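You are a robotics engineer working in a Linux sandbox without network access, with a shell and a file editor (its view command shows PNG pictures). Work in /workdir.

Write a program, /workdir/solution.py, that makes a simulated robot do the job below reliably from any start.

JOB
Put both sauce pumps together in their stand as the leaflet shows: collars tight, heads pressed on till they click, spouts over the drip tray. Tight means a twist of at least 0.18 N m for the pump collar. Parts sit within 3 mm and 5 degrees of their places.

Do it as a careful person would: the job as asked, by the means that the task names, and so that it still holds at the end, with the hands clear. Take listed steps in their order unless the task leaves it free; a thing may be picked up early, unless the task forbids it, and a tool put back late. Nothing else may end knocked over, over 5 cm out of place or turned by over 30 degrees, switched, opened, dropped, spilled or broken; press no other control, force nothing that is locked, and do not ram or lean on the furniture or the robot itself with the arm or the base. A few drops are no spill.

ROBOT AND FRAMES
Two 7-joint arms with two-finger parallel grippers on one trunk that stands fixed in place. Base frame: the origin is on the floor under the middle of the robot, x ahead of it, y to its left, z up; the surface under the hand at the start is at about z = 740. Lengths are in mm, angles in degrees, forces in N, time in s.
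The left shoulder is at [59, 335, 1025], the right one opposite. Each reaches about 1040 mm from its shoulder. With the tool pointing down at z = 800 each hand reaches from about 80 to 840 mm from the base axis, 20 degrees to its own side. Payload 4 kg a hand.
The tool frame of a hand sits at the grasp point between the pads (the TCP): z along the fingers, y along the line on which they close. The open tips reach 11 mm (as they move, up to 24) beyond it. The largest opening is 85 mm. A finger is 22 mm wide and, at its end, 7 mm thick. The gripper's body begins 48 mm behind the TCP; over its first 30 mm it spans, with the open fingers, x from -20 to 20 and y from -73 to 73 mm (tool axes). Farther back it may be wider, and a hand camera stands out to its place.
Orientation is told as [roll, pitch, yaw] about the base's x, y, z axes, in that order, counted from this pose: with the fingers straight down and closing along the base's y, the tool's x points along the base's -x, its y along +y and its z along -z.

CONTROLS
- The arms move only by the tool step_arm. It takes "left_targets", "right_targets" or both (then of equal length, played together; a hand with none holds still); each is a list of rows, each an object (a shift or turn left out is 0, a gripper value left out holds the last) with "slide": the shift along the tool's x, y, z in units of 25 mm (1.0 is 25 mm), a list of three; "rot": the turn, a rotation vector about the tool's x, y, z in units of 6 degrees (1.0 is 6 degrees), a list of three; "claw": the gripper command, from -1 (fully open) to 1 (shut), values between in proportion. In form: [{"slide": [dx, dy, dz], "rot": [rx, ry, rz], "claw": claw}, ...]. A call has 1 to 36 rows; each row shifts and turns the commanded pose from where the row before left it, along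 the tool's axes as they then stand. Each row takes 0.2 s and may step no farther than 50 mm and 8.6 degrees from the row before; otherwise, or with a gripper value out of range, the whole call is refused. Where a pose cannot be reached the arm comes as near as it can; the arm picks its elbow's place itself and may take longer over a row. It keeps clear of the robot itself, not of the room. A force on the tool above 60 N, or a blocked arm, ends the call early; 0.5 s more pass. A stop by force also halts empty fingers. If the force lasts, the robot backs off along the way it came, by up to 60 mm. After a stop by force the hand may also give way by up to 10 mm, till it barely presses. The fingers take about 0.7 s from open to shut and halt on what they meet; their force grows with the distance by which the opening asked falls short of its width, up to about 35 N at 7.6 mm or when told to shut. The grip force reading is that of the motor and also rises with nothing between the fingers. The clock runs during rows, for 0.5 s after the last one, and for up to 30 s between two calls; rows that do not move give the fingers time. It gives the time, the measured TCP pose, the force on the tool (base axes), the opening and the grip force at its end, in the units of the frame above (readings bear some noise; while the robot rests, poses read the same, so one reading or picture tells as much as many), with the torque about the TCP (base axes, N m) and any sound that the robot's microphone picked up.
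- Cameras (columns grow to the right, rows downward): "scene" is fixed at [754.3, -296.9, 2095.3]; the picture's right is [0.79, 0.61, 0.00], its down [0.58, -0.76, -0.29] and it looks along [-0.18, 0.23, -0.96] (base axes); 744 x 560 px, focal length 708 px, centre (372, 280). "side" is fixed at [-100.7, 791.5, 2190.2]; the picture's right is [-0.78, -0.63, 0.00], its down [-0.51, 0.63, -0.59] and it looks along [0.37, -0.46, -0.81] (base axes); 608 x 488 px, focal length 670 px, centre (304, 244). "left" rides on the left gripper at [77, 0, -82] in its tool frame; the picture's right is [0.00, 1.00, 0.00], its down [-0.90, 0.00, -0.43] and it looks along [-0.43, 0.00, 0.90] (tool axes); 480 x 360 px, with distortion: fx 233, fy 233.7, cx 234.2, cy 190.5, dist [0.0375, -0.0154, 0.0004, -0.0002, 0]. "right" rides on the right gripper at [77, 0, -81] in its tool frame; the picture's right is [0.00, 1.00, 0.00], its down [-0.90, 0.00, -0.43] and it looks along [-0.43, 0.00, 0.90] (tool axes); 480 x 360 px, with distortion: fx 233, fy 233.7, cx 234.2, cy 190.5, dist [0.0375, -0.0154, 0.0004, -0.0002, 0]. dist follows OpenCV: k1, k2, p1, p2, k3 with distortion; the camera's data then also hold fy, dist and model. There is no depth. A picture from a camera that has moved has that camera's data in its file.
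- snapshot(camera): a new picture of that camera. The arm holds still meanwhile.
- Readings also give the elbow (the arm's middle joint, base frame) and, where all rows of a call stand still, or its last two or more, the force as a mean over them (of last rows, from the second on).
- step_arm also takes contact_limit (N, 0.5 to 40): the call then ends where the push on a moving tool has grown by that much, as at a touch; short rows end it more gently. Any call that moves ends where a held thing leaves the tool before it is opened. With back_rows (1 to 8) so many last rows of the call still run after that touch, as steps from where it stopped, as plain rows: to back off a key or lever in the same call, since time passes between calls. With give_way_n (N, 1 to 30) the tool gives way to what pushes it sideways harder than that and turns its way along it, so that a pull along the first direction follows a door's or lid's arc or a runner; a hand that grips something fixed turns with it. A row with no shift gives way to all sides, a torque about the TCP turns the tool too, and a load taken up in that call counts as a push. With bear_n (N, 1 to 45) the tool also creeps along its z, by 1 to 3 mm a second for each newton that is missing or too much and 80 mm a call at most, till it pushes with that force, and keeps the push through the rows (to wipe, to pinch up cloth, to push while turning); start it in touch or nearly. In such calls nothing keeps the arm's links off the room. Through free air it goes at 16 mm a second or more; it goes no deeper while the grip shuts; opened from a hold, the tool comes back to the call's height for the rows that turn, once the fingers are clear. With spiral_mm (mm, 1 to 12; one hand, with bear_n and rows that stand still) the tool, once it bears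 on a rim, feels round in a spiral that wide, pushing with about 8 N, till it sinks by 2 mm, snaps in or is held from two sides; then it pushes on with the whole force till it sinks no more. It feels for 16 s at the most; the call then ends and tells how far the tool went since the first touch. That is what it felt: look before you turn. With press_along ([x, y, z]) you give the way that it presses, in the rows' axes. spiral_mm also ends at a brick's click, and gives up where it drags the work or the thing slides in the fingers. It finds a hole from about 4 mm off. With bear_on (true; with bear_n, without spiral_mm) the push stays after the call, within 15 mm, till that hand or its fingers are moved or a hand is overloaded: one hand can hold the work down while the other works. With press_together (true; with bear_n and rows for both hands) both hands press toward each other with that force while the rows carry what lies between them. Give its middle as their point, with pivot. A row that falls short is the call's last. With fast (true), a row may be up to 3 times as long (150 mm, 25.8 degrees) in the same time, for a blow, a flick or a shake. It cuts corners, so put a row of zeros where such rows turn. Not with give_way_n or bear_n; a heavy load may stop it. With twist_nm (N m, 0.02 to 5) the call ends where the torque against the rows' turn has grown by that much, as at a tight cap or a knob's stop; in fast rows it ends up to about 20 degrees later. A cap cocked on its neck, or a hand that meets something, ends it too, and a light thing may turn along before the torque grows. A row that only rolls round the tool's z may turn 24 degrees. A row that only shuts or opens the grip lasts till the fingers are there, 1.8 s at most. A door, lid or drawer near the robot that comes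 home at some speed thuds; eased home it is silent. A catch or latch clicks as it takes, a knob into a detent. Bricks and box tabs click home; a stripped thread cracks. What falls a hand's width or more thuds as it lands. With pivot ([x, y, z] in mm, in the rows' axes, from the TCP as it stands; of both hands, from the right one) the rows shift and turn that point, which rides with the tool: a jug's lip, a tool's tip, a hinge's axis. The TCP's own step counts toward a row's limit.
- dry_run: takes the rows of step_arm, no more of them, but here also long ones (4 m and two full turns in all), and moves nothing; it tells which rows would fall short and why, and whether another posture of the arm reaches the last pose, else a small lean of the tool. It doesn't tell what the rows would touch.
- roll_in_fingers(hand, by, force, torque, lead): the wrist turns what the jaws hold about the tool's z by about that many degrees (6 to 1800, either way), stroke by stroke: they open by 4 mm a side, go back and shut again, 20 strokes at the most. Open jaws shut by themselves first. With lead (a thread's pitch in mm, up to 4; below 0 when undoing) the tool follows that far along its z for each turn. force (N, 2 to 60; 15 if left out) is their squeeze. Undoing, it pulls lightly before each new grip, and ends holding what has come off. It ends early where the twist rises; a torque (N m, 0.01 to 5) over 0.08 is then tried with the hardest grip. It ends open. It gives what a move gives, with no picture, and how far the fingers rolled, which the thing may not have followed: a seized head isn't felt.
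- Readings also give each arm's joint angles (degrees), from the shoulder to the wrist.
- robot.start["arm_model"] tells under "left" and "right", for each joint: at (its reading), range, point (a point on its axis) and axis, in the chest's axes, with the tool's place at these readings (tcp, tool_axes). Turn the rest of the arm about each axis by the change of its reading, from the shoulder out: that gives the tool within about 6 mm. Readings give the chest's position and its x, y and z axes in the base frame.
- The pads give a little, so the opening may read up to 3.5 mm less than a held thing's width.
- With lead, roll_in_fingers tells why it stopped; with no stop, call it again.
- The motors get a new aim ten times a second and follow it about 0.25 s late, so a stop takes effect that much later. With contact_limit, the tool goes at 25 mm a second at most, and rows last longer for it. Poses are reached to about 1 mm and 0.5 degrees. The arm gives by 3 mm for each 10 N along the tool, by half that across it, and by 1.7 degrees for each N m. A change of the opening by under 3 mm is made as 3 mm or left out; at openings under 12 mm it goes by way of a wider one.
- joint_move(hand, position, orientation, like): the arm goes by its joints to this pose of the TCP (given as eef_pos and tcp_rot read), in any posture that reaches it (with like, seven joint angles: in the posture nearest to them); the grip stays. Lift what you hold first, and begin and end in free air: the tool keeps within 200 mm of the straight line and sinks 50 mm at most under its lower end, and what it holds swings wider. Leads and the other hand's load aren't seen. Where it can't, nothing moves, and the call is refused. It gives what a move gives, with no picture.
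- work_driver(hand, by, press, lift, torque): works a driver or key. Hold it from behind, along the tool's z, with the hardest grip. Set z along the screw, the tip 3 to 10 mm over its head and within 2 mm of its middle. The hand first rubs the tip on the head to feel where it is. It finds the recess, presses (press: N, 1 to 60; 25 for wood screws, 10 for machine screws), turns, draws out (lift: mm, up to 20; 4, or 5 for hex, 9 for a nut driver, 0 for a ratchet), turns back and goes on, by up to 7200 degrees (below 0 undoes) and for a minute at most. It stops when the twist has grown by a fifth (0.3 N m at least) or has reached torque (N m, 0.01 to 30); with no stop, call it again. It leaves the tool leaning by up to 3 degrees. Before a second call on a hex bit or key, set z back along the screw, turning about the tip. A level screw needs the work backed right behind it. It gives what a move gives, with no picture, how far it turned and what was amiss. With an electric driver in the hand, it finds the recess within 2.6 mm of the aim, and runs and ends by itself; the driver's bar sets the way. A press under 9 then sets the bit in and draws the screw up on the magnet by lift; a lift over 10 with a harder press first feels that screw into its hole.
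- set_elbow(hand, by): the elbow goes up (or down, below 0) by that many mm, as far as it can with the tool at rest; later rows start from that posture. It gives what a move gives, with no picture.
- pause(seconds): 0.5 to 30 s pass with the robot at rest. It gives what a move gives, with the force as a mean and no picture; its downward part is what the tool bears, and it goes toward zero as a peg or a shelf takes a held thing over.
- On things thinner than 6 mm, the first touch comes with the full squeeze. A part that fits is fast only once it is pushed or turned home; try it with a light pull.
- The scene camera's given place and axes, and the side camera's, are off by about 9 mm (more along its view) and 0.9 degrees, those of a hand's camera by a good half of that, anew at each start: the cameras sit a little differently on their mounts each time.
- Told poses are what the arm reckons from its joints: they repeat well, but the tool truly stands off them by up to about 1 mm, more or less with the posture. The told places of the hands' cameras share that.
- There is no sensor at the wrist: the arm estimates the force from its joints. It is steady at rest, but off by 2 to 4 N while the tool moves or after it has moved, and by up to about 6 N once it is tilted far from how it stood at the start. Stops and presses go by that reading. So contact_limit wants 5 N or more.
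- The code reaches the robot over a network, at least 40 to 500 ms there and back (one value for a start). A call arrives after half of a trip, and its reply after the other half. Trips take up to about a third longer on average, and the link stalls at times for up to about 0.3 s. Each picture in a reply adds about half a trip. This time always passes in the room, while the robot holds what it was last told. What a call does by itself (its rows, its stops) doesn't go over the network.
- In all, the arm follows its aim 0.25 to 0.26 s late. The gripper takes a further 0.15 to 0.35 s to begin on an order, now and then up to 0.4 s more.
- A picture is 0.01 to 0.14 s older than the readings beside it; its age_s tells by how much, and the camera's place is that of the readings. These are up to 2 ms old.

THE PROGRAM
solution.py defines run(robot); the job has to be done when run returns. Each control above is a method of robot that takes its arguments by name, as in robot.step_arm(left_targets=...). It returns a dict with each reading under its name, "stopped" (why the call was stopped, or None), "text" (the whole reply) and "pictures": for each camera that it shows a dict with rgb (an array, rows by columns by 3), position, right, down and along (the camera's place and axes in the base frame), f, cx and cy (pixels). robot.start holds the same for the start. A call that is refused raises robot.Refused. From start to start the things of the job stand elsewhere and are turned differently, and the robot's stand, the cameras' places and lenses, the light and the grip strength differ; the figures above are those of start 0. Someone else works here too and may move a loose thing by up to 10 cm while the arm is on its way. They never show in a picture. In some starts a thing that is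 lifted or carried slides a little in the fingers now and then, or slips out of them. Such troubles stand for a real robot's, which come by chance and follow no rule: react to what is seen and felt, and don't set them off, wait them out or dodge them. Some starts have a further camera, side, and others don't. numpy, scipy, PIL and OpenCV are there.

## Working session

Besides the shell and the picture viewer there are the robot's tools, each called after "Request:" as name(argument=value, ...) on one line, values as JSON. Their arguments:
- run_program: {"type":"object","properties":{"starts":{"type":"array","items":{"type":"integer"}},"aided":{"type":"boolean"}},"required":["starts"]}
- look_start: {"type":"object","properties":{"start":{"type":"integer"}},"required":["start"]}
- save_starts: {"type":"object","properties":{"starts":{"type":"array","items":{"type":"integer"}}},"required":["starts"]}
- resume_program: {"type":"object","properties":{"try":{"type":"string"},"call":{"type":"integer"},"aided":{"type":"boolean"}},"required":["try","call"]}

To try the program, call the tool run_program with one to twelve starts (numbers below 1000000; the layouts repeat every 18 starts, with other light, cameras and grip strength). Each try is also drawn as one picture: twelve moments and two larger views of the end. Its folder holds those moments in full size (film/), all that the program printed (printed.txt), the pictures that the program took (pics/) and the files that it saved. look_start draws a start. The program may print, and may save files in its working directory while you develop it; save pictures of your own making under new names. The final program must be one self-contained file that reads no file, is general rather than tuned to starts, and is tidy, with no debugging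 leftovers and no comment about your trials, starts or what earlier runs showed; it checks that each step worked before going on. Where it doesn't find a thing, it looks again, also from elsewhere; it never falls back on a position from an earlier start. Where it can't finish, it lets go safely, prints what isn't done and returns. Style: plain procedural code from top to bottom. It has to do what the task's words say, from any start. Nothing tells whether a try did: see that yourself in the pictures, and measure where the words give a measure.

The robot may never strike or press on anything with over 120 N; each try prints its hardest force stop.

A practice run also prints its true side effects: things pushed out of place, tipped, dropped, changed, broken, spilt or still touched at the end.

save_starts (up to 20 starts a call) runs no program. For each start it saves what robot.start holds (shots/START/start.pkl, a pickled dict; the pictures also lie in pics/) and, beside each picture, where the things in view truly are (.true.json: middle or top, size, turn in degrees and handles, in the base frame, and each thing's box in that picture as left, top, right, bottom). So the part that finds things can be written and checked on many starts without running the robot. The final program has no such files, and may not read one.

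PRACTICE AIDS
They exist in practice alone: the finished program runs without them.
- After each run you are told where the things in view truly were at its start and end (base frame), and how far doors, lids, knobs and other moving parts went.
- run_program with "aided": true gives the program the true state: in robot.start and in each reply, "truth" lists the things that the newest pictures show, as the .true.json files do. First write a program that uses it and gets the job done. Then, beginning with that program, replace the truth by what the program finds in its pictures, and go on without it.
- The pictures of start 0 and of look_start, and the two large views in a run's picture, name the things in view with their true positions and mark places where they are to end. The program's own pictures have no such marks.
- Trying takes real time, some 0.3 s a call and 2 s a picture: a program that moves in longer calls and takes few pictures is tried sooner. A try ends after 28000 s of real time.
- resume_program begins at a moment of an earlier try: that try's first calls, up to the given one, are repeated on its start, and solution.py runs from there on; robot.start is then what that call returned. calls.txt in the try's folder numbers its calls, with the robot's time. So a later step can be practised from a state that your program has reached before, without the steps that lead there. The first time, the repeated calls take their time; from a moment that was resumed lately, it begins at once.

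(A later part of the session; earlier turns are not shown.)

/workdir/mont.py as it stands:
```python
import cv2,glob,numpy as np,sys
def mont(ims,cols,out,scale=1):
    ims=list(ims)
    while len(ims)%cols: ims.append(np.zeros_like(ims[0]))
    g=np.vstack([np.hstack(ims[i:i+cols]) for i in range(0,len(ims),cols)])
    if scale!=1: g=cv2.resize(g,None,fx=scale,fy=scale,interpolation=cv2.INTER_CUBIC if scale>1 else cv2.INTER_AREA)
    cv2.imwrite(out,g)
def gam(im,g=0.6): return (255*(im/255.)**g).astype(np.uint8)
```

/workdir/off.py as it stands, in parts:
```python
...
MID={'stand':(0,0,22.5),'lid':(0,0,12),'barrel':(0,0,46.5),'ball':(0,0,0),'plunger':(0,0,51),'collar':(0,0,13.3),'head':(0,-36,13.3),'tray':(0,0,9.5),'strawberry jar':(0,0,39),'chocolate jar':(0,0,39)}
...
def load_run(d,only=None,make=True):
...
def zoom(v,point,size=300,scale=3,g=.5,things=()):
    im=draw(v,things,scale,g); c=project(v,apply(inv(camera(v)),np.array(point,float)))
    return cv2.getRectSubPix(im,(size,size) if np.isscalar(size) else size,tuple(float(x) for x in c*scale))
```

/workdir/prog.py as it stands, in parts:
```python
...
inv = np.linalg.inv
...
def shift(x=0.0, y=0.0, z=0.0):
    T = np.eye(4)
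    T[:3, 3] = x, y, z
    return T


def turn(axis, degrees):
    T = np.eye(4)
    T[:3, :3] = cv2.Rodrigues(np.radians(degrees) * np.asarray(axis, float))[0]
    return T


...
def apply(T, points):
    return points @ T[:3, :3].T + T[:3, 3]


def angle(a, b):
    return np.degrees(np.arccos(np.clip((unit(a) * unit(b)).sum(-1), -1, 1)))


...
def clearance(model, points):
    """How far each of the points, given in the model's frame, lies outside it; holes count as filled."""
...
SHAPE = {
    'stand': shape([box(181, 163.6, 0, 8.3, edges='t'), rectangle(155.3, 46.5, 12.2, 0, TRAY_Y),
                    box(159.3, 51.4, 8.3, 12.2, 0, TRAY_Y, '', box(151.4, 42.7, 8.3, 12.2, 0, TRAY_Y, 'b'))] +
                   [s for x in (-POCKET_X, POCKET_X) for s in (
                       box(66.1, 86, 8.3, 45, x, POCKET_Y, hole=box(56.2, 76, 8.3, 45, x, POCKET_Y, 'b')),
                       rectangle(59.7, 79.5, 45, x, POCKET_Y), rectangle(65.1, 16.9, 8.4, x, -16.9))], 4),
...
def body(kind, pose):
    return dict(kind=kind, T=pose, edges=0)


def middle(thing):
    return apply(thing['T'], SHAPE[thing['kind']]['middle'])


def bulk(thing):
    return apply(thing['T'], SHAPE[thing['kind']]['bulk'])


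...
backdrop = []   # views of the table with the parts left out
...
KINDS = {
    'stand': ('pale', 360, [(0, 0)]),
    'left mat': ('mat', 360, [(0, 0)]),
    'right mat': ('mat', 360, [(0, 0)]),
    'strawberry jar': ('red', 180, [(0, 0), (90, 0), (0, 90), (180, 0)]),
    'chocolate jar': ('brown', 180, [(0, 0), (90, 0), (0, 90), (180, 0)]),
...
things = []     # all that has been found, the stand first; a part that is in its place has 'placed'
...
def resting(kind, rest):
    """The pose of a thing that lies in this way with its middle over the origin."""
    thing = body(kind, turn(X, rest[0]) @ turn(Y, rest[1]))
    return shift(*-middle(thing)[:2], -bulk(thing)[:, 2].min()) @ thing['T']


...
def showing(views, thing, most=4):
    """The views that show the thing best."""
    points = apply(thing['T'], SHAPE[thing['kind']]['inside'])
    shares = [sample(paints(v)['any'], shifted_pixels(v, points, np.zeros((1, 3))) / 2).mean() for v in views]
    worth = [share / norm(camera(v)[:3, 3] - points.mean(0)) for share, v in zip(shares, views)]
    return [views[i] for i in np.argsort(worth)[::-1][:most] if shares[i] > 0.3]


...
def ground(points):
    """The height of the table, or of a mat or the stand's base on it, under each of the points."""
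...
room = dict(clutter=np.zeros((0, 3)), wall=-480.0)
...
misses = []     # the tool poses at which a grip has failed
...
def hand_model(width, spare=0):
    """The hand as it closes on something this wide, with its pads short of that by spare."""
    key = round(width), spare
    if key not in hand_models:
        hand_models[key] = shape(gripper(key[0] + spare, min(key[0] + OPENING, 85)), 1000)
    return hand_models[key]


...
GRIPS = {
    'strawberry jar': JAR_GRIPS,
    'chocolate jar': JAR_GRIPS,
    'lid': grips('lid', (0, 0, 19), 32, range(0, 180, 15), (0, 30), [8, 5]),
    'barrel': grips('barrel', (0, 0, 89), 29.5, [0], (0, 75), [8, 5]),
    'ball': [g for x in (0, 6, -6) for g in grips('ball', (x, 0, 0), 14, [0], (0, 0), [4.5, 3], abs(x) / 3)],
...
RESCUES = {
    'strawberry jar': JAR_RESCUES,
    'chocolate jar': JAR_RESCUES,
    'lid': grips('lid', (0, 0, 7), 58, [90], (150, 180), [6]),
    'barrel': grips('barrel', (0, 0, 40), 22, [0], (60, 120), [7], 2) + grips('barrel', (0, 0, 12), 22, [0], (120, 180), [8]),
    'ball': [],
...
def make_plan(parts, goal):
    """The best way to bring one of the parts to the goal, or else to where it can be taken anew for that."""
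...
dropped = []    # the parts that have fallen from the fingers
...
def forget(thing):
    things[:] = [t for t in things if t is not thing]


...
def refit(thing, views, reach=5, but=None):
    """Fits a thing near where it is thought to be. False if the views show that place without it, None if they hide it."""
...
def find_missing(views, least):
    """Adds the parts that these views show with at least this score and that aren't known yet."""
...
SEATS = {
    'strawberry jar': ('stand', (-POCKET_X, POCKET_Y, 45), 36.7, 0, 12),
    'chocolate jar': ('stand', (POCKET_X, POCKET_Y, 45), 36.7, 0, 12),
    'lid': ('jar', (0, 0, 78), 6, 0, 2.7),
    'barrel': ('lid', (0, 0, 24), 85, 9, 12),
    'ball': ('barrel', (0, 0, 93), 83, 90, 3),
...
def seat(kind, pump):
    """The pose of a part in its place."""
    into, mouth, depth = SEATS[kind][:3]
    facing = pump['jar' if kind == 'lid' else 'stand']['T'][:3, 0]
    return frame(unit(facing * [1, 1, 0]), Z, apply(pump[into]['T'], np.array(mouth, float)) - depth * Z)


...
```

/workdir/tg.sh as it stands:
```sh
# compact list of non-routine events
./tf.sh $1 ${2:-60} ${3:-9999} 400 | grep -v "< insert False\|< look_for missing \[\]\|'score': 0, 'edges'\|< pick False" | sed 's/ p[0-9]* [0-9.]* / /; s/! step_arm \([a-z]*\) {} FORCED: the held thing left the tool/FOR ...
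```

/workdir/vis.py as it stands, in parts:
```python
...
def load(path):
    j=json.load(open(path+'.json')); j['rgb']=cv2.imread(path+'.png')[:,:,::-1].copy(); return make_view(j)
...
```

```bash
cd /workdir; cat tf.sh tv.sh; for s in 200 207 208; do echo == $s; ./tg.sh runs/024_start$s; tail -3 runs/024_start$s/printed.txt; done 2>&1 | head -170
```

```text
# events that are not routine
grep -a "False\|look_for\|DETOUR\|HANDOVER\|NONE\|spiral\|left the tool\|above 60\|blocked\|== install\|< search\|put_down\|FORCED" $1/trace.txt | sed 's/stopped in row/row/; s/np.float64//g; s/  */ /g' | awk -v a=${2:-60} -v b=${3:-9999} '$1>=a && $1<=b' | grep -v "> put_down\|> look_for" | awk '/== install/{h=$0; next} {if(h!="")print h; h=""; print}' | cut -c1-${4:-150}
# usage: tv.sh rundir [from] [to] [all] : condensed trace
f() { if [ -z "$1" ]; then grep -v "refit True\|refit None\|< pick True\|< in_place True\|< insert True\|touch\|< search.*sc \(0.[7-9]\|1\).* err \[ *-\?[0-2]\.[0-9]* *-\?[0-2]\.[0-9]* *-\?[0-2]\.[0-9]* *\]" | awk '{ if ($4=="in" && $5=="hand") { s=$0; sub(/.*moved\(tool\)/,"",s); sub(/ w .*/,"",s); gsub(/[][]/," ",s); n=split(s,a," "); m=0; for(i=1;i<=n;i++){v=a[i]<0?-a[i]:a[i]; if(v>m)m=v}; if (m>2) print } else print }'; else cat; fi; }
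sed 's/stopped in row/row/; s/the force on the tool changed by as much as was asked; the */touch /; s/np.float64//g; s/  */ /g' $1/trace.txt | awk -v a=${2:-0} -v b=${3:-9999} '$1>=a && $1<=b || $1!~/^[0-9]/' | grep -v " > [a-z_]* $\|set_elbow" | f $4 | cut -c1-190
== 200
 95 == install lid
 101 refit False lid [ 631 -191 762. ] yaw 180 tilt 0 sc 0.07 | err [-3 75 -0. ] tyaw -178 ttilt 0 
 117 search lid [ 634 -266 762. ] yaw -178 tilt 0 sc 0.88 | err [-0 0 -0. ] tyaw -178 ttilt 0 
 127 FORCED right [] [576, -155, 908]
 129 put_down None
 145 search lid [ 597 -189 762. ] yaw 23 tilt 0 sc 0.92 | err [-0 0 0. ] tyaw -157 ttilt 0
 182 == install barrel
 192 FORCED left [] [468, 77, 978]
 194 put_down None
 210 search barrel [322 60 753] yaw -173 tilt 86 sc 0.67 | err [-1 0 0] tyaw -172 ttilt 87 
 271 == install ball
 282 FORCED right [] [522, -233, 899]
 284 put_down None
 300 search ball [ 537 -268 757. ] yaw -0 tilt 0 sc 1.12 | err [-0 0 -0. ] tyaw 165 ttilt 2 
 337 == install plunger
 348 FORCED left [] [466, 82, 1008]
 350 put_down None
 365 search plunger [471 122 791. ] yaw 7 tilt 0 sc 0.71 | err [-0 0 0. ] tyaw -150 ttilt 0
 415 == install collar
 426 FORCED left [] [636, 390, 941]
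 428 put_down None
 444 search collar [631 391 753] yaw -0 tilt 0 sc 1.04 | err [-0 -0 0] tyaw -65 ttilt 0 
 527 == install tray
 529 make_plan right price 19 tilt 15 w 41 DETOUR at [ 371. -305. 758] 
 542 put_down None
Both pumps are put together.
 str:49 cho:34 lid:124 lid:32 bar:91 bar:50 bal:31 bal:92 plu:29 plu:87 col:119 col:166 hea:52 hea:50 tra:75 | real 880 cpu 72 calls 570
== 207
 116 == install lid
 127 FORCED right [] [596, -221, 907]
 129 put_down None
 145 search lid [ 598. -229 761] yaw 134 tilt 0 sc 0.91 | err [ 0. 0 -0] tyaw -46 ttilt 0 
 222 == install ball
 274 look_for missing ['ball']
 341 == install collar
 352 FORCED right [] [500, -165, 940]
 354 put_down None
 370 search collar [ 461 -202 763] yaw 0 tilt 0 sc 0.99 | err [-0 0 0] tyaw -93 ttilt 0 
 398 == install head
 409 FORCED right [] [453, -231, 946]
 411 put_down None
 426 search head [ 397 -275 762] yaw -171 tilt 174 sc 0.78 | err [0 0 1] tyaw -171 ttilt 174
 455 == install head
 457 make_plan right price 3 tilt 150 w 23 HANDOVER at [ 394 -258 762]
 480 put_down None
Both pumps are put together.
 str:48 cho:31 lid:34 lid:75 bar:29 bar:32 bal:28 bal:83 plu:24 plu:27 col:121 col:146 hea:98 hea:128 tra:32 | real 819 cpu 87 calls 538
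== 208
 168 == install ball
 221 look_for missing ['ball']
 240 == install plunger
 251 FORCED right [] [512, -159, 971]
 253 put_down None
 269 search plunger [ 516 -162 801. ] yaw -7 tilt 0 sc 0.72 | err [ 0 0 -0. ] tyaw 118 ttilt 0
 394 == install head
 405 FORCED right [] [415, -233, 966]
 407 put_down None
 423 search head [ 452 -191 761] yaw 121 tilt 77 sc 0.84 | err [-0 -0 0] tyaw 122 ttilt 77
 424 make_plan right price 9 tilt 90 w 8 HANDOVER at [ 435 -192 763]
 446 put_down None
 473 == install tray
 483 FORCED right [] [356, -17, 963]
 485 put_down None
 500 search tray [320 -77 757] yaw 126 tilt 4 sc 0.79 | err [-0 -0 1] tyaw 126 ttilt 6
Both pumps are put together.
 str:43 cho:28 lid:27 lid:29 bar:24 bar:28 bal:86 bal:24 plu:74 plu:28 col:107 col:103 hea:40 hea:171 tra:84 | real 828 cpu 97 calls 527
```

```bash
cd /workdir; for s in 201 202 204 206; do echo == $s; ./tg.sh runs/024_start$s | tail -14; tail -3 runs/024_start$s/printed.txt; ls runs/024_start$s | grep state | tr '\n' ' '; done 2>&1 | head -170; ls runs/024_start201 runs/024_start201/film
```

```text
== 201
 115 == install lid
 126 FORCED right [] [488, -104, 907]
 128 put_down None
 145 refit False plunger [502 249 801. ] yaw 7 tilt 0 sc 0.35 | err [ 0 -0 0. ] tyaw -91 ttilt 0 
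 145 search lid [ 447 -124. 756] yaw 28 tilt 156 sc 0.84 | err [ 0 -1. -0] tyaw 28 ttilt 157
 145 search plunger [417 268 763] yaw 108 tilt 91 sc 0.48 | err [-84 18 -37] tyaw -91 ttilt 0
 145 look_for missing ['plunger']
 145 make_plan NONE 
Stopped: the lid was not found, or no way to bring it to its place. Not in place: lid of the chocolate pump, barrel of the strawberry pump, barrel of the chocolate pump, ball of the strawberry pump, ball of the chocolate pump, plunger of the strawberry pump, plunger of the chocolate pump, collar of the strawberry pump, collar of the chocolate pump, head of the strawberry pump, head of the chocolate pump, drip tray.
 str:46 cho:31 lid:30 | real 240 cpu 37 calls 147
state115.pkl state58.pkl state77.pkl state96.pkl == 202
 573 search plunger [576 143 801. ] yaw -0 tilt 0 sc 0.25 | err [221 96 12. ] tyaw 164 ttilt 43 
 590 search plunger [ 302. -257. 801.] yaw 0 tilt 0 sc 0.18 | err [-108. -209. -41.] tyaw -162 ttilt 0
 607 search plunger [243 -16 752] yaw 165 tilt 86 sc 0.14 | err [-111 -63 -36] tyaw 164 ttilt 43 
 624 search plunger [245 -16 752] yaw -7 tilt 80 sc 0.19 | err [-109 -63 -36] tyaw 164 ttilt 43 
 641 search plunger [275 23 769] yaw -0 tilt 86 sc 0.53 | err [-79 -23 -19] tyaw 164 ttilt 43 
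 643 make_plan left price 15 tilt 60 w 12 DETOUR at [275 22 769]
 646 refit False plunger [275 23 769] yaw 178 tilt 86 sc 0.09 | err [-79 -23 -19] tyaw 164 ttilt 43 
 661 search plunger [305 -97 791. ] yaw 0 tilt 0 sc 0.27 | err [-104 -49 -51. ] tyaw -162 ttilt 0 
 678 search plunger [323. 215 801. ] yaw -0 tilt 0 sc 0.16 | err [-32. 168 12. ] tyaw 164 ttilt 43 
 695 search plunger [452 474. 791. ] yaw -7 tilt 0 sc 0.14 | err [ 97 427. 2. ] tyaw 164 ttilt 43 
 712 search plunger [246 -16 753] yaw -8 tilt 79 sc 0.17 | err [-108 -63 -35] tyaw 164 ttilt 43 
 729 search plunger [ 733 -259 752] yaw -132 tilt 83 sc 0.51 | err [ 323 -211 -89] tyaw -162 ttilt 0 
 746 search plunger [ 367 -300 801. ] yaw 0 tilt 0 sc 0.15 | err [ -42 -252 -41. ] tyaw -162 ttilt 0 
 746 look_for missing ['plunger']
Stopped: the plunger was not found, or no way to bring it to its place. Not in place: plunger of the chocolate pump, collar of the strawberry pump, collar of the chocolate pump, head of the strawberry pump, head of the chocolate pump, drip tray.
 str:50 cho:33 lid:82 lid:30 bar:33 bar:79 bal:88 bal:26 plu:319 | real 881 cpu 126 calls 748
state143.pkl state162.pkl state181.pkl state227.pkl state276.pkl state295.pkl state465.pkl state58.pkl state77.pkl state96.pkl == 204
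 76 == install chocolate jar
 87 FORCED right [] [502, -58, 948]
 89 put_down None
 105 search chocolate jar [ 501 -138 777] yaw -91 tilt 90 sc 0.69 | err [ 2 -1 0] tyaw -90 ttilt 74
 105 make_plan NONE 
Stopped: the chocolate jar was not found, or no way to bring it to its place. Not in place: jar of the chocolate pump, lid of the strawberry pump, lid of the chocolate pump, barrel of the strawberry pump, barrel of the chocolate pump, ball of the strawberry pump, ball of the chocolate pump, plunger of the strawberry pump, plunger of the chocolate pump, collar of the strawberry pump, collar of the chocolate pump, head of the strawberry pump, head of the chocolate pump, drip tray.
 str:46 | real 195 cpu 33 calls 107
state58.pkl state76.pkl == 206
 126 put_down None
 142 search lid [526 59 764] yaw 47 tilt 15 sc 0.42 | err [0 2 0] tyaw -57 ttilt 4
 158 search lid [527 55 752. ] yaw 125 tilt 180 sc 0.39 | err [ 1 -1 -12. ] tyaw -57 ttilt 4
 175 search lid [526 56 764. ] yaw 123 tilt 3 sc 0.82 | err [ 0 -0 0. ] tyaw -57 ttilt 4
 194 == install barrel
 205 FORCED left [] [480, -7, 978]
 207 put_down None
 223 search barrel [437 40 786] yaw 7 tilt 0 sc 0.59 | err [0 0 0] tyaw -8 ttilt 0 
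 240 search barrel [437 40 786] yaw 7 tilt 0 sc 0.66 | err [0 0 0] tyaw -8 ttilt 0
 259 == install barrel
 270 FORCED right [] [437, -229, 977]
 272 put_down None
 288 search barrel [ 406 -201 761] yaw 10 tilt 84 sc 0.80 | err [-0 -0 0] tyaw 176 ttilt 86
 288 make_plan NONE 
Stopped: the barrel was not found, or no way to bring it to its place. Not in place: barrel of the chocolate pump, ball of the strawberry pump, ball of the chocolate pump, plunger of the strawberry pump, plunger of the chocolate pump, collar of the strawberry pump, collar of the chocolate pump, head of the strawberry pump, head of the chocolate pump, drip tray.
 str:43 cho:30 lid:28 lid:153 bar:116 | real 390 cpu 59 calls 290
state113.pkl state194.pkl state259.pkl state56.pkl state74.pkl state94.pkl runs/024_start201:
backdrop.pkl
calls.txt
film
film.png
inhand.pkl
log.pkl
pics
printed.txt
solution.py
state115.pkl
state58.pkl
state77.pkl
state96.pkl
trace.txt

runs/024_start201/film:
00_0s.png
01_25s.png
02_45s.png
03_57s.png
04_79s.png
05_99s.png
06_121s.png
07_161s.png
08_193s.png
09_219s.png
10_258s.png
11_299s.png
```

```bash
cd /workdir; cat > fall.py <<'EOF'
# offline: restore the state of a run at an install, and its later pictures
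from off import *
def restore(d,n):
    d=glob.glob('/workdir/runs/'+d)[0]
    st=pickle.load(open(f'{d}/state{n}.pkl','rb'))
    for k in ('things','pumps','dropped'): getattr(P,k)[:]=st[k]
    for k in ('room','mount','bias','wood','aim','held'): getattr(P,k).clear(); getattr(P,k).update(st[k])
    P.backdrop[:]=pickle.load(open(d+'/backdrop.pkl','rb'))
    P.misses.clear()
    return d
def picrange(d,a,b): return load_run(d,lambda i:a-1<=i<=b-1)[0]
def desc(t): 
    if 'T' not in t: return 'none'
    return '%s %s yaw %.0f tilt %.1f sc %.2f'%(t['kind'],apply(t['T'],np.array(MID.get(t['kind'],(0,0,0)),float)),np.degrees(np.arctan2(t['T'][1,0],t['T'][0,0])),angle(t['T'][:3,2],Z),t.get('score',0))
def pdesc(p):
    if not p: return 'NONE'
    g=p['start']['grip']
    return '%s price %.1f tilt %.0f w %.0f %s'%(g['hand'],p['price'],angle(g['T'][:3,2],-Z),g['width'],[k for k in ('detour','handover','aside') if p.get(k)])
EOF
for s in 201 204 206; do grep -a "search\|NONE" runs/024_start$s/trace.txt | tail -3 | cut -c1-100; done; grep -a "search\|NONE\|install" runs/022_start124/trace.txt | tail -4 | cut -c1-140; grep -a "search\|NONE\|install" runs/024_start202/trace.txt | tail -28 | cut -c1-140
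```

```text
 145 p47   287.2   < search lid [ 447.4 -124.   756.7] yaw 28 tilt 156.5 sc 0.84 | err [ 0.4 -1.  -0
 145 p47   287.2   < search plunger [417.2 268.6 763.9] yaw 108 tilt 91.2 sc 0.48 | err [-84.8  18.6
 145 p47   287.2 < make_plan NONE 
  58 p23   121.3 < search ball [442.9 351.6 747. ] yaw 0 tilt 0.0 sc 1.11 | err [-0.1 -0.4 -0. ] tya
 105 p37   217.2   < search chocolate jar [ 501.5 -138.8  777.3] yaw -91 tilt 90.4 sc 0.69 | err [ 2
 105 p37   217.2 < make_plan NONE 
 240 p82   461.3   < search barrel [437.2  40.2 786.5] yaw 7 tilt 0.0 sc 0.66 | err [0.2 0.2 0.5] ty
 288 p96   545.2   < search barrel [ 406.6 -201.7  761.5] yaw 10 tilt 84.6 sc 0.80 | err [-0.4 -0.7 
 288 p96   545.2 < make_plan NONE 
 378 p112  805.5 == install head
 404 p117  851.0 == install head
 433 p126  901.4   < search head [ 661.6 -510.8  752.2] yaw 123 tilt 78.6 sc 0.86 | err [-1.4 -1.8  1.2] tyaw 122.0 ttilt 77 
 433 p126  901.4 < make_plan NONE 
 256 p80   491.6   < search ball [456.7  81.7 747. ] yaw 0 tilt 0.0 sc 1.05 | err [ 0.7 -0.3 -0. ] tyaw 96.0 ttilt 166 
 276 p85   526.2 == install ball
 295 p90   553.1 == install plunger
 324 p99   605.0   < search plunger [ 395.1 -258.3  801.4] yaw -0 tilt 8.3 sc 0.25 | err [-103.9   -4.3    0.4] tyaw 169.0 ttilt 0 
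 341 p106  638.4   < search plunger [ 302.3 -256.7  801. ] yaw 0 tilt 0.0 sc 0.16 | err [-196.7   -2.7   -0. ] tyaw 169.0 ttilt 0 cpu 2
 358 p113  671.1   < search plunger [ 504.3 -313.7  761.9] yaw -172 tilt 83.0 sc 0.76 | err [  5.3 -59.7 -39.1] tyaw 169.0 ttilt 0 
 379 p121  710.3   < search plunger [588.1 149.8 788.6] yaw 1 tilt 13.8 sc 0.24 | err [233.1 102.8  -0.4] tyaw 164.0 ttilt 43 
 396 p128  743.2   < search plunger [ 301.8 -257.   801. ] yaw 0 tilt 0.0 sc 0.18 | err [-197.2   -3.    -0. ] tyaw 169.0 ttilt 0 cpu 2
 413 p135  776.0   < search plunger [ 580.  -365.6  791.4] yaw -0 tilt 8.7 sc 0.29 | err [  81.  -111.6   -9.6] tyaw 169.0 ttilt 0 
 430 p142  808.6   < search plunger [ 579.7 -369.2  790.2] yaw -1 tilt 19.6 sc 0.33 | err [  80.7 -115.2  -10.8] tyaw 169.0 ttilt 0 cpu 2
 447 p149  843.0   < search plunger [278.8  29.7 771.4] yaw 3 tilt 88.9 sc 0.56 | err [-76.2 -17.3 -17.6] tyaw 164.0 ttilt 43 
 465 p154  872.6 == install plunger
 485 p162  914.5   < search plunger [291.4 -96.8 791. ] yaw 4 tilt 0.0 sc 0.25 | err [-118.6  -48.8  -51. ] tyaw -162.0 ttilt 0 
 501 p169  946.6   < search plunger [ 316.1 -255.7  801. ] yaw 0 tilt 0.0 sc 0.17 | err [ -93.9 -207.7  -41. ] tyaw -162.0 ttilt 0 cpu 2
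 518 p176  979.5   < search plunger [ 398.8 -164.   801. ] yaw 0 tilt 0.0 sc 0.27 | err [ -11.2 -116.   -41. ] tyaw -162.0 ttilt 0 
 535 p183 1010.9   < search plunger [ 578.2 -357.4  800.8] yaw 4 tilt 3.4 sc 0.24 | err [ 168.2 -309.4  -41.2] tyaw -162.0 ttilt 0 cpu 2
 552 p190 1045.0   < search plunger [ 411.9 -124.4  791. ] yaw -1 tilt 14.6 sc 0.58 | err [  1.9 -76.4 -51. ] tyaw -162.0 ttilt 0 
 573 p198 1083.5   < search plunger [576.5 143.8 801. ] yaw -0 tilt 0.0 sc 0.25 | err [221.5  96.8  12. ] tyaw 164.0 ttilt 43 
 590 p205 1115.8   < search plunger [ 302. -257.  801.] yaw 0 tilt 0.0 sc 0.18 | err [-108. -209.  -41.] tyaw -162.0 ttilt 0 cpu 2
 607 p212 1148.3   < search plunger [243.8 -16.9 752.8] yaw 165 tilt 86.9 sc 0.14 | err [-111.2  -63.9  -36.2] tyaw 164.0 ttilt 43 
 624 p219 1180.6   < search plunger [245.1 -16.7 752.6] yaw -7 tilt 80.5 sc 0.19 | err [-109.9  -63.7  -36.4] tyaw 164.0 ttilt 43 
 641 p226 1214.6   < search plunger [275.9  23.8 769.5] yaw -0 tilt 86.7 sc 0.53 | err [-79.1 -23.2 -19.5] tyaw 164.0 ttilt 43 
 661 p234 1258.0   < search plunger [305.6 -97.2 791. ] yaw 0 tilt 0.0 sc 0.27 | err [-104.4  -49.2  -51. ] tyaw -162.0 ttilt 0 
 678 p241 1289.9   < search plunger [323.  215.5 801. ] yaw -0 tilt 0.0 sc 0.16 | err [-32.  168.5  12. ] tyaw 164.0 ttilt 43 
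 695 p248 1322.2   < search plunger [452.8 474.  791. ] yaw -7 tilt 0.0 sc 0.14 | err [ 97.8 427.    2. ] tyaw 164.0 ttilt 43 
 712 p255 1353.4   < search plunger [246.4 -16.9 753.8] yaw -8 tilt 79.3 sc 0.17 | err [-108.6  -63.9  -35.2] tyaw 164.0 ttilt 43 
 729 p262 1387.0   < search plunger [ 733.4 -259.6  752.1] yaw -132 tilt 83.3 sc 0.51 | err [ 323.4 -211.6  -89.9] tyaw -162.0 ttilt 0 
 746 p269 1418.9   < search plunger [ 367.6 -300.9  801. ] yaw 0 tilt 0.0 sc 0.15 | err [ -42.4 -252.9  -41. ] tyaw -162.0 ttilt 0 
```

```bash
cd /workdir; ./tv.sh runs/024_start202 295 470 | cut -c1-170 | head -60
```

```text
 295 p90 553.1 < ball_inside True w 85.3 27.6 
 295 p90 553.1 == install plunger
 297 p90 557.0 < make_plan left price 0.4 tilt 0 w 11 at [352.1 219.1 802. ] 
 306 p92 569.2 ! step_arm left {} FORCED: the held thing left the tool [] [374.8, 40.7, 971.2] F [-0.9, 0.7, 0.3] w 0.0
 306 p92 574.3 < insert False w 0.0 27.6 
 308 p92 577.1 < put_down None w 23.9 27.6 
 308 p92 577.1 > look_for missing ['plunger']
 324 p99 605.0 < search plunger [ 395.1 -258.3 801.4] yaw -0 tilt 8.3 sc 0.25 | err [-103.9 -4.3 0.4] tyaw 169.0 ttilt 0 
 341 p106 638.4 < search plunger [ 302.3 -256.7 801. ] yaw 0 tilt 0.0 sc 0.16 | err [-196.7 -2.7 -0. ] tyaw 169.0 ttilt 0 cpu 2
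 358 p113 671.1 < search plunger [ 504.3 -313.7 761.9] yaw -172 tilt 83.0 sc 0.76 | err [ 5.3 -59.7 -39.1] tyaw 169.0 ttilt 0 
 358 p113 671.1 < look_for missing [] cpu 7
 360 p113 676.9 < make_plan right price 0.4 tilt 0 w 11 at [ 499.1 -254.2 802. ] 
 363 p114 681.7 < refit False plunger [ 504.3 -313.7 761.9] yaw -172 tilt 83.0 sc 0.06 | err [ 5.3 -59.7 -39.1] tyaw 169.0 ttilt 0 
 363 p114 681.7 < pick False w 85.3 23.9 
 363 p114 681.7 > look_for missing ['plunger']
 379 p121 710.3 < search plunger [588.1 149.8 788.6] yaw 1 tilt 13.8 sc 0.24 | err [233.1 102.8 -0.4] tyaw 164.0 ttilt 43 
 396 p128 743.2 < search plunger [ 301.8 -257. 801. ] yaw 0 tilt 0.0 sc 0.18 | err [-197.2 -3. -0. ] tyaw 169.0 ttilt 0 cpu 2
 413 p135 776.0 < search plunger [ 580. -365.6 791.4] yaw -0 tilt 8.7 sc 0.29 | err [ 81. -111.6 -9.6] tyaw 169.0 ttilt 0 
 430 p142 808.6 < search plunger [ 579.7 -369.2 790.2] yaw -1 tilt 19.6 sc 0.33 | err [ 80.7 -115.2 -10.8] tyaw 169.0 ttilt 0 cpu 2
 447 p149 843.0 < search plunger [278.8 29.7 771.4] yaw 3 tilt 88.9 sc 0.56 | err [-76.2 -17.3 -17.6] tyaw 164.0 ttilt 43 
 447 p149 843.0 < look_for missing [] cpu 16
 448 p149 843.0 < make_plan right price 0.4 tilt 0 w 11 at [ 499.1 -253.9 802.1] 
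 465 p154 872.6 == install plunger
 467 p154 879.2 < make_plan left price 11.5 tilt 60 w 12 DETOUR at [278.9 28.7 771.5] cpu 3
 470 p155 886.5 < refit False plunger [278.8 29.7 771.4] yaw -178 tilt 88.9 sc 0.07 | err [-76.2 -17.3 -17.6] tyaw 164.0 ttilt 43 
 470 p155 886.5 < pick False w 24.8 23.7 
 470 p155 886.5 > look_for missing ['plunger']
```

```bash
cd /workdir; cat > f1.py <<'EOF'
from fall import *
cases=[('024_start201',115,41,47,'lid'),('024_start204',76,31,37,'chocolate jar'),('024_start206',259,90,96,'barrel'),('022_start124',404,120,126,'head')]
ims=[];out=[]
for d,n,a,b,kind in cases:
    try: d=restore(d,n)
    except Exception as e: print(e); continue
    V=picrange(d,a,b)
    loose=[t for t in things if t['kind']==kind and not t.get('placed')]
    tr=[t for v in V for t in v['truth'] if KIND.get(t['name'])==kind]
    for t in loose:
        if refit(t,V) is False: forget(t)
    P.dropped.append(kind)
    find_missing(V,0.55)
    t=things[-1]; print(desc(t))
    out.append(dict(things=[dict(x) for x in things],room=dict(room),kind=kind,d=d,n=n))
    for v in showing(V,t)[:2]: ims.append(zoom(v,middle(t),(420,360),3,things=[t]))
pickle.dump(out,open('cases.pkl','wb'))
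cv2.imwrite('v/a.png',np.vstack([np.hstack(ims[i:i+4]) for i in range(0,len(ims),4)]))
EOF
rm -f v/a.png; python f1.py
```

```text
lid [ 447.41 -123.99  756.88] yaw 28 tilt 156.3 sc 0.84
chocolate jar [ 501.5  -138.76  777.29] yaw -91 tilt 90.4 sc 0.69
barrel [ 406.56 -201.64  761.53] yaw 10 tilt 84.5 sc 0.80
head [ 661.62 -510.81  752.24] yaw 123 tilt 78.6 sc 0.86Traceback (most recent call last):
  File "/workdir/f1.py", line 18, in <module>
    cv2.imwrite('v/a.png',np.vstack([np.hstack(ims[i:i+4]) for i in range(0,len(ims),4)]))
                          ~~~~~~~~~^^^^^^^^^^^^^^^^^^^^^^^^^^^^^^^^^^^^^^^^^^^^^^^^^^^^^^
    return _nx.concatenate(arrs, 0, dtype=dtype, casting=casting)
           ~~~~~~~~~~~~~~~^^^^^^^^^^^^^^^^^^^^^^^^^^^^^^^^^^^^^^^
ValueError: all the input array dimensions except for the concatenation axis must match exactly, but along dimension 1, the array at index 0 has size 1680 and the array at index 1 has size 1260
```

```bash
cd /workdir; cat >> fall.py <<'EOF'
def sheet(ims,cols=4,f='v/a.png'):
    ims=list(ims)+[0*ims[0]]*(-len(ims)%cols)
    cv2.imwrite(f,np.vstack([np.hstack(ims[i:i+cols]) for i in range(0,len(ims),cols)]))
EOF
sed -i 's/^cv2.imwrite.*/sheet(ims)/' f1.py; rm -f v/a.png; python f1.py
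```

```text
lid [ 447.41 -123.99  756.88] yaw 28 tilt 156.3 sc 0.84
chocolate jar [ 501.5  -138.76  777.29] yaw -91 tilt 90.4 sc 0.69
barrel [ 406.56 -201.64  761.53] yaw 10 tilt 84.5 sc 0.80
head [ 661.62 -510.81  752.24] yaw 123 tilt 78.6 sc 0.86
```

View /workdir/v/a.png

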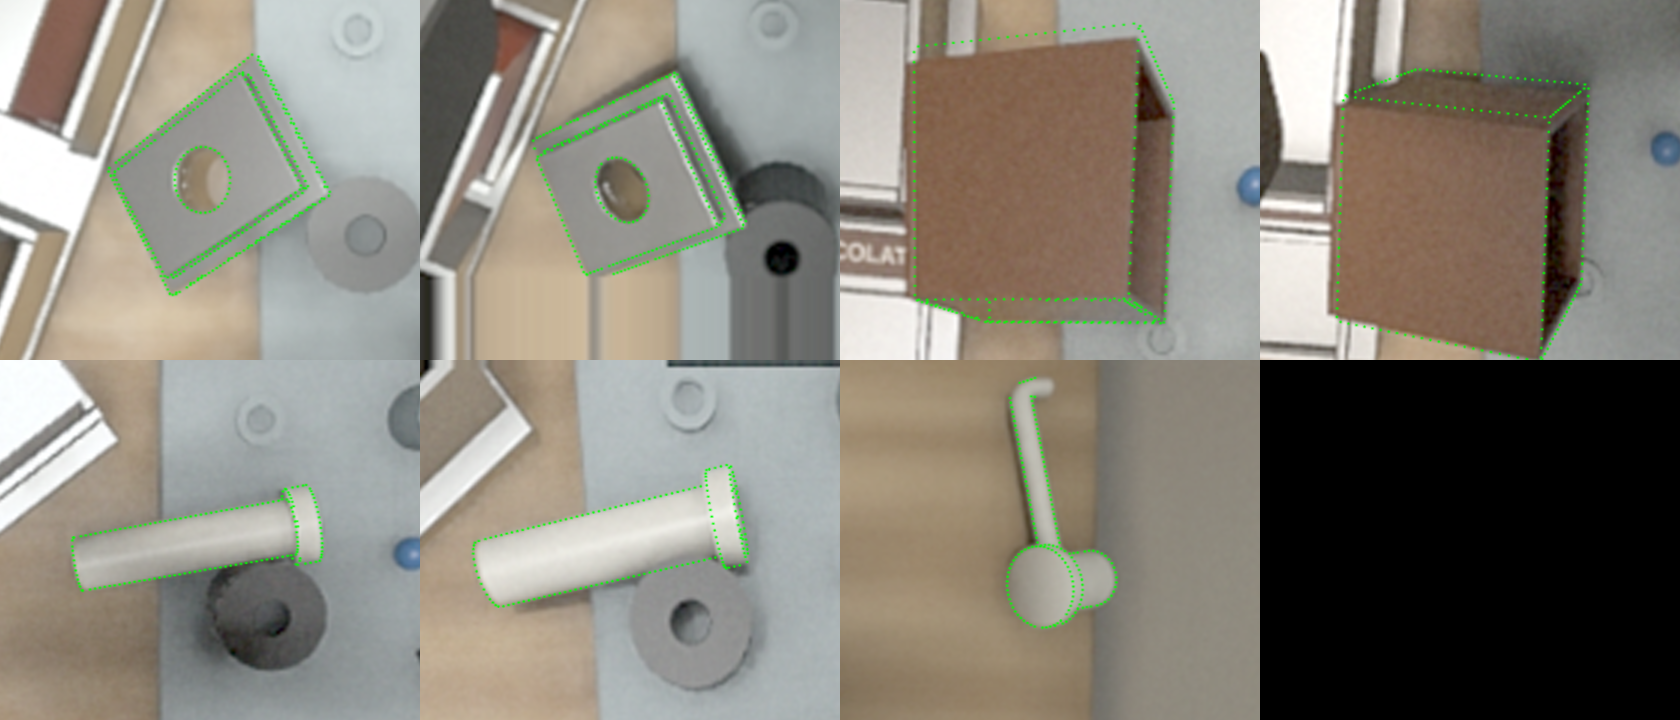

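```bash
cd /workdir; cat > f2.py <<'EOF'
# synthetic fallen poses: how often is there no plan?
from fall import *
import re
P.feasible=lambda plan: True
seed=int(sys.argv[1]); N=int(sys.argv[2]); only=sys.argv[3:] 
rng=np.random.default_rng(seed)
runs=[d for d in sorted(glob.glob('runs/022_*')+glob.glob('runs/017_*'))]
inst=[]
for d in runs:
    for l in open(d+'/trace.txt',errors='ignore'):
        if '== install' in l: inst.append((d.split('/')[-1],int(l.split()[0]),l.split('install ')[1].strip()))
if only: inst=[i for i in inst if any(o in i[2] for o in only)]
def drop(part,rng):
    kind=part['kind']; rests=KINDS[kind][2]; rest=rests[rng.integers(len(rests))]
    a=middle(part); b=things[0]['T'][:3,3]
    for _ in range(200):
        p=a+(b-a)*rng.uniform(0,.8)+rng.normal(0,35,3)
        T=shift(p[0],p[1],0)@turn(Z,rng.uniform(0,360))@resting(kind,rest)@shift(z=2*(kind=='ball'))
        t=body(kind,T); pts=bulk(t)
        t['T']=shift(z=(ground(pts)-pts[:,2]).max()+2*(kind=='ball'))@t['T']; pts=bulk(t)
        if pts[:,1].min()<room['wall']+1 or pts[:,0].min()<room['near'] or np.ptp(ground(pts[pts[:,2]<pts[:,2].min()+4]))>0: continue
        if len(room['clutter']) and cKDTree(room['clutter'][:,:2]).query(pts[:,:2])[0].min()<8: continue
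        if all(clearance(SHAPE[o['kind']],apply(inv(o['T']),pts)).min()>-0.3 for o in things if o is not part): return t['T'],rest
    return None,None
for _ in range(N):
    d,n,kind=inst[rng.integers(len(inst))]; restore(d,n)
    parts=[t for t in things if t['kind']==kind and not t.get('placed')]
    part=parts[rng.integers(len(parts))]; T,rest=drop(part,rng)
    if T is None: continue
    part['T']=T
    pump=[p for p in pumps if kind.split()[-1] not in p and ('jar' not in kind or p['sauce'] in kind)][-1 if kind!='tray' else 0]
    c=time.time(); plan=make_plan([part],shift(z=SEATS[kind][3])@seat(kind,pump))
    near=min((t for t in things if t is not part),key=lambda o:clearance(SHAPE[o['kind']],apply(inv(o['T']),bulk(part)[bulk(part)[:,2]>752-4*(kind=='ball')-8*(T[2,3]<750)])).min() if 'mat' not in o['kind'] else 1e3)
    print(d,n,kind.split()[-1],rest,middle(part).round(),pdesc(plan),'near',near['kind'],round(clearance(SHAPE[near['kind']],apply(inv(near['T']),bulk(part))).min()),'t %.0f'%(time.time()-c),flush=True)
    if not plan or plan.get('aside'): pickle.dump(dict(things=things,room=room,part=part,pump=pump,d=d,n=n),open('/tmp/none_%s_%d.pkl'%(seed,_),'wb'))
EOF
cat > f2s.py <<'EOF'
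import sys,collections,re
c=collections.defaultdict(collections.Counter); tm=[]
for f in sys.argv[1:]:
    for l in open(f):
        m=re.match(r'\S+ \d+ (\w+) (\(.*?\))',l)
        if not m: print(l.rstrip()); continue
        c[m[1],m[2]]['NONE' if 'NONE' in l else 'hand' if 'handover' in l else 'det' if 'detour' in l else 'aside' if 'aside' in l else 'ok']+=1; tm.append(int(l.split()[-1]))
for k in sorted(c): print(*k,dict(c[k]))
print(sum(v['NONE'] for v in c.values()),'/',len(tm),'time mean %.1f max %d'%(sum(tm)/len(tm),max(tm)))
EOF
export OMP_NUM_THREADS=1; (timeout 500 python f2.py 1 90 > /tmp/f2a.txt 2>&1 &  sleep 2; timeout 500 python f2.py 2 90 > /tmp/f2b.txt 2>&1; wait); python f2s.py /tmp/f2a.txt /tmp/f2b.txt
```

```text
Traceback (most recent call last):
  File "/workdir/f2.py", line 31, in <module>
    pump=[p for p in pumps if kind.split()[-1] not in p and ('jar' not in kind or p['sauce'] in kind)][-1 if kind!='tray' else 0]
                                                                                  ~^^^^^^^^^
KeyError: 'sauce'
Traceback (most recent call last):
  File "/workdir/f2.py", line 31, in <module>
    pump=[p for p in pumps if kind.split()[-1] not in p and ('jar' not in kind or p['sauce'] in kind)][-1 if kind!='tray' else 0]
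                                                                                  ~^^^^^^^^^
KeyError: 'sauce'
ball (0, 0) {'ok': 6}
barrel (0, 0) {'ok': 1}
barrel (180, 0) {'hand': 1}
barrel (87, 0) {'NONE': 1}
collar (180, 0) {'hand': 2}
collar (90, 0) {'NONE': 1, 'ok': 4}
head (0, 0) {'ok': 2}
head (0, 76) {'hand': 1}
head (180, 0) {'hand': 1}
jar (180, 0) {'hand': 1}
jar (90, 0) {'hand': 1}
lid (0, 0) {'ok': 1}
lid (180, 0) {'hand': 2, 'NONE': 2}
plunger (0, 0) {'ok': 3}
plunger (84, 0) {'ok': 2, 'det': 1}
tray (0, 0) {'det': 2}
4 / 35 time mean 9.0 max 102
```

```bash
cd /workdir; cat /tmp/f2a.txt /tmp/f2b.txt | awk '$NF>8' | cut -c1-150; cat /tmp/f2a.txt /tmp/f2b.txt | grep NONE | cut -c1-150; python -c "
from off import *
print({k:(len(GRIPS[k]),len(RESCUES[k])) for k in GRIPS}); print(len(hand_model(30)['bulk']), {k:len(SHAPE[k]['bulk']) for k in SHAPE})"
```

```text
Traceback (most recent call last):
  File "/workdir/f2.py", line 31, in <module>
022_start127 306 collar (180, 0) [ 404. -190.  763.] right price 2.5 tilt 180 w 42 ['handover'] near tray 86 t 102
017_start114 157 barrel (180, 0) [289. 119. 779.] left price 2.3 tilt 180 w 22 ['handover'] near collar 25 t 12
017_start108 96 lid (180, 0) [ 627. -186.  768.] right price 2.1 tilt 180 w 58 ['handover'] near ball 55 t 11
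022_start118 335 head (0, 76) [ 368. -188.  765.] right price 6.7 tilt 90 w 8 ['handover'] near stand 39 t 31
017_start115 326 head (180, 0) [379. 179. 761.] left price 2.1 tilt 165 w 23 ['handover'] near stand 76 t 27
022_start120 94 lid (180, 0) [540. 287. 768.] left price 2.0 tilt 180 w 58 ['handover'] near collar 40 t 26
017_start116 247 collar (180, 0) [386.  41. 753.] right price 2.0 tilt 180 w 42 ['handover'] near stand 25 t 73
Traceback (most recent call last):
  File "/workdir/f2.py", line 31, in <module>
017_start112 149 barrel (87, 0) [ 388. -117.  754.] NONE near stand 10 t 2
022_start125 97 lid (180, 0) [ 657. -114.  758.] NONE near stand 8 t 0
017_start113 508 collar (90, 0) [539. 106. 761.] NONE near stand 19 t 2
022_start118 94 lid (180, 0) [ 516. -227.  768.] NONE near collar 8 t 0
{'strawberry jar': (10, 5), 'chocolate jar': (10, 5), 'lid': (74, 5), 'barrel': (22, 19), 'ball': (6, 0), 'plunger': (26, 10), 'collar': (18, 9), 'head': (200, 74), 'tray': (11, 5)}
8884 {'stand': 1796, 'strawberry jar': 837, 'chocolate jar': 837, 'lid': 995, 'barrel': 495, 'ball': 48, 'plunger': 470, 'collar': 588, 'head': 515, 'tray': 225, 'left mat': 688, 'right mat': 688}
```

```bash
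cd /workdir; ./tv.sh runs/024_start203 400 800 | grep -v "search.*sc 0.[0-4]" | cut -c1-175 | head -70
```

```text
 406 p114 958.7 ! step_arm right {'bear_n': 18} None [] [542.9, 18.7, 921.9] F [-3.9, -3.0, 18.2] w 33.2
 407 p114 961.2 ! step_arm right {'bear_n': 24} None ['heard: snap'] [543.1, 18.8, 918.0] F [-4.2, -3.6, 24.3] w 33.2
 413 p114 973.9 ! step_arm right {'bear_n': 14} None [] [540.4, 17.0, 932.4] F [-1.9, -2.3, 13.5] w 0.0
 416 p115 980.3 == install head
 418 p115 985.4 < make_plan left price 1.9 tilt 15 w 34 at [372.8 329.1 764.2] 
 427 p117 1001.9 ! step_arm left {} row 13 (left hand): the held thing left the tool; the commanded pose is now the [] [388.1, 257.4, 965.0] F [-0.8, 0.8, -0.2] w 0.0
 427 p117 1005.4 < insert False w 0.0 53.2 
 429 p117 1008.8 < put_down None w 46.4 53.2 
 429 p117 1008.8 > look_for missing ['head']
 445 p124 1039.2 < look_for missing [] cpu 5
 446 p124 1039.2 < make_plan left price 3.2 tilt 165 w 23 HANDOVER at [541.8 377.2 757.3] cpu 28
 465 p127 1123.4 < hand_over right 
 467 p128 1131.2 in hand moved(tool) [-0.9 -0.1 -0.5] [-0. -7.7 0.8] w 33.7 head [340.4 281. 941.7] yaw -0 tilt 7.4 sc 0.45 | err [ 0.4 -1. 0.7] tyaw 0.0 ttilt 1
 468 p128 1131.2 ! step_arm right {'contact_limit': 6} row 3 (right hand): the force on the tool changed by as much as was asked (hand [] [346.0, 312.2, 926.4] F [-1.5, 2.4, 1
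 469 p128 1134.5 ! step_arm right {} None ['heard: thud'] [346.1, 312.0, 926.8] F [-0.9, 2.5, 3.0] w 46.0
 470 p128 1138.1 < put_down None w 36.7 46.0 
 472 p128 1144.6 < make_plan left price 1.7 tilt 15 w 34 at [340. 300. 765.4] 
 475 p129 1150.8 < refit False head [340. 282.4 763.3] yaw 0 tilt 0.0 sc 0.20 | err [19. -6.6 2.3] tyaw -17.0 ttilt 77 
 475 p129 1150.8 < pick False w 46.9 46.0 
 475 p129 1150.8 > look_for missing ['head']
 490 p136 1182.0 < look_for missing [] cpu 4
 491 p136 1182.0 < make_plan left price 10.5 tilt 90 w 8 HANDOVER at [317.3 305.4 763.5] cpu 24
 508 p139 1256.7 < hand_over right 
 511 p140 1263.3 ! step_arm right {'contact_limit': 6} row 2 (right hand): the force on the tool changed by as much as was asked (hand [] [334.3, 285.2, 950.6] F [2.6, -0.3, 3
 512 p140 1266.5 ! step_arm right {} None ['heard: thud'] [332.7, 285.5, 950.8] F [3.0, -0.2, 1.6] w 46.0
 513 p140 1269.8 < put_down None w 20.9 46.0 
 515 p140 1275.2 < make_plan left price 1.5 tilt 15 w 34 at [340. 300. 765.4] 
 518 p141 1279.7 < refit False head [355.2 291.2 763.3] yaw 60 tilt 0.0 sc 0.04 | err [61.2 64.2 2.3] tyaw -32.0 ttilt 77 
 518 p141 1279.7 < pick False w 46.9 46.0 
 518 p141 1279.7 > look_for missing ['head']
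 533 p148 1309.9 < look_for missing [] cpu 3
 534 p148 1309.9 < make_plan left price 10.9 tilt 90 w 8 HANDOVER at [295.3 243.9 763.4] cpu 25
 551 p151 1384.3 < hand_over right 
 553 p152 1391.6 in hand moved(tool) [-5.2 0.6 -0.6] [ 0.1 -9.5 2.2] w 33.7 head [374.9 266.9 944.1] yaw 64 tilt 13.6 sc 0.70 | err [-3.1 0.9 -5.9] tyaw 63.0 ttilt 6
 554 p152 1391.6 ! step_arm right {'contact_limit': 6} row 2 (right hand): the force on the tool changed by as much as was asked (hand [] [336.2, 284.3, 958.5] F [1.4, -1.2, 2
 555 p152 1394.3 ! step_arm right {} None ['heard: thud'] [336.1, 284.2, 959.8] F [0.8, -2.4, 2.4] w 47.3
 556 p152 1397.8 < put_down None w 21.1 47.3 
 558 p152 1403.3 < make_plan left price 1.5 tilt 15 w 34 at [340. 300. 765.4] 
 561 p153 1408.0 < refit False head [355.2 291.2 763.3] yaw 60 tilt 0.0 sc 0.03 | err [ 3.2 62.2 2.3] tyaw -80.0 ttilt 174 
 561 p153 1408.0 < pick False w 47.3 47.3 
 561 p153 1408.0 > look_for missing ['head']
 577 p160 1439.9 < look_for missing [] cpu 4
 578 p160 1439.9 < make_plan left price 2.8 tilt 165 w 23 HANDOVER at [334.5 226. 761. ] cpu 27
 589 p163 1500.5 in hand moved(tool) [-1.2 0.6 -0.8] [-0.4 -0.9 -4.1] w 22.9 head [ 546.2 29.7 1085.3] yaw -175 tilt 97.7 sc 0.54 | err [0.2 1.7 0.3] tyaw -177.0 ttilt 99
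 596 p163 1526.7 < hand_over right 
 598 p164 1533.4 in hand moved(tool) [-1.3 -0.3 3.2] [ 0.1 -0.8 1.6] w 33.7 head [364.4 251.8 936. ] yaw -61 tilt 0.6 sc 0.62 | err [-0.6 -1.2 -2. ] tyaw -62.0 ttilt 1
 601 p164 1546.0 < put_down None w 36.1 46.4 
 604 p164 1552.9 < make_plan left price 1.5 tilt 0 w 34 at [380. 260. 765.4] 
 619 p168 1578.0 ! step_arm left {'bear_n': 18} None ['heard: snap'] [450.1, 40.5, 919.0] F [-3.7, 3.7, 18.1] w 33.7
 625 p168 1590.6 ! step_arm left {'bear_n': 14} None [] [449.5, 40.5, 932.4] F [-3.2, 0.8, 14.3] w 0.0
 628 p169 1596.8 == install tray
 630 p169 1602.5 < make_plan right price 21.3 tilt 15 w 41 DETOUR at [ 287.4 -304.6 758.5] 
 640 p171 1620.5 ! step_arm right {} FORCED: the held thing left the tool [] [342.2, -223.1, 953.1] F [-0.3, -0.7, 3.3] w 0.0
 643 p171 1631.7 < put_down None w 53.2 54.3 
 643 p171 1631.7 > look_for missing ['tray']
 659 p178 1664.3 < look_for missing [] cpu 2
 660 p178 1664.3 < make_plan right price 11.4 tilt 45 w 41 at [ 344.4 -215.2 758.6] 
 683 p185 1712.3 < aim_spout head [438.8 6.5 894.5] yaw -16 tilt 0.0 sc 0.85 | err [-0.2 0.5 -1.5] tyaw -16.0 ttilt 0 
 686 p186 1716.7 < aim_spout head [533.3 -17.4 894.5] yaw -14 tilt 0.0 sc 0.71 | err [ 0.3 -0.4 -0.5] tyaw -15.0 ttilt 0 
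```

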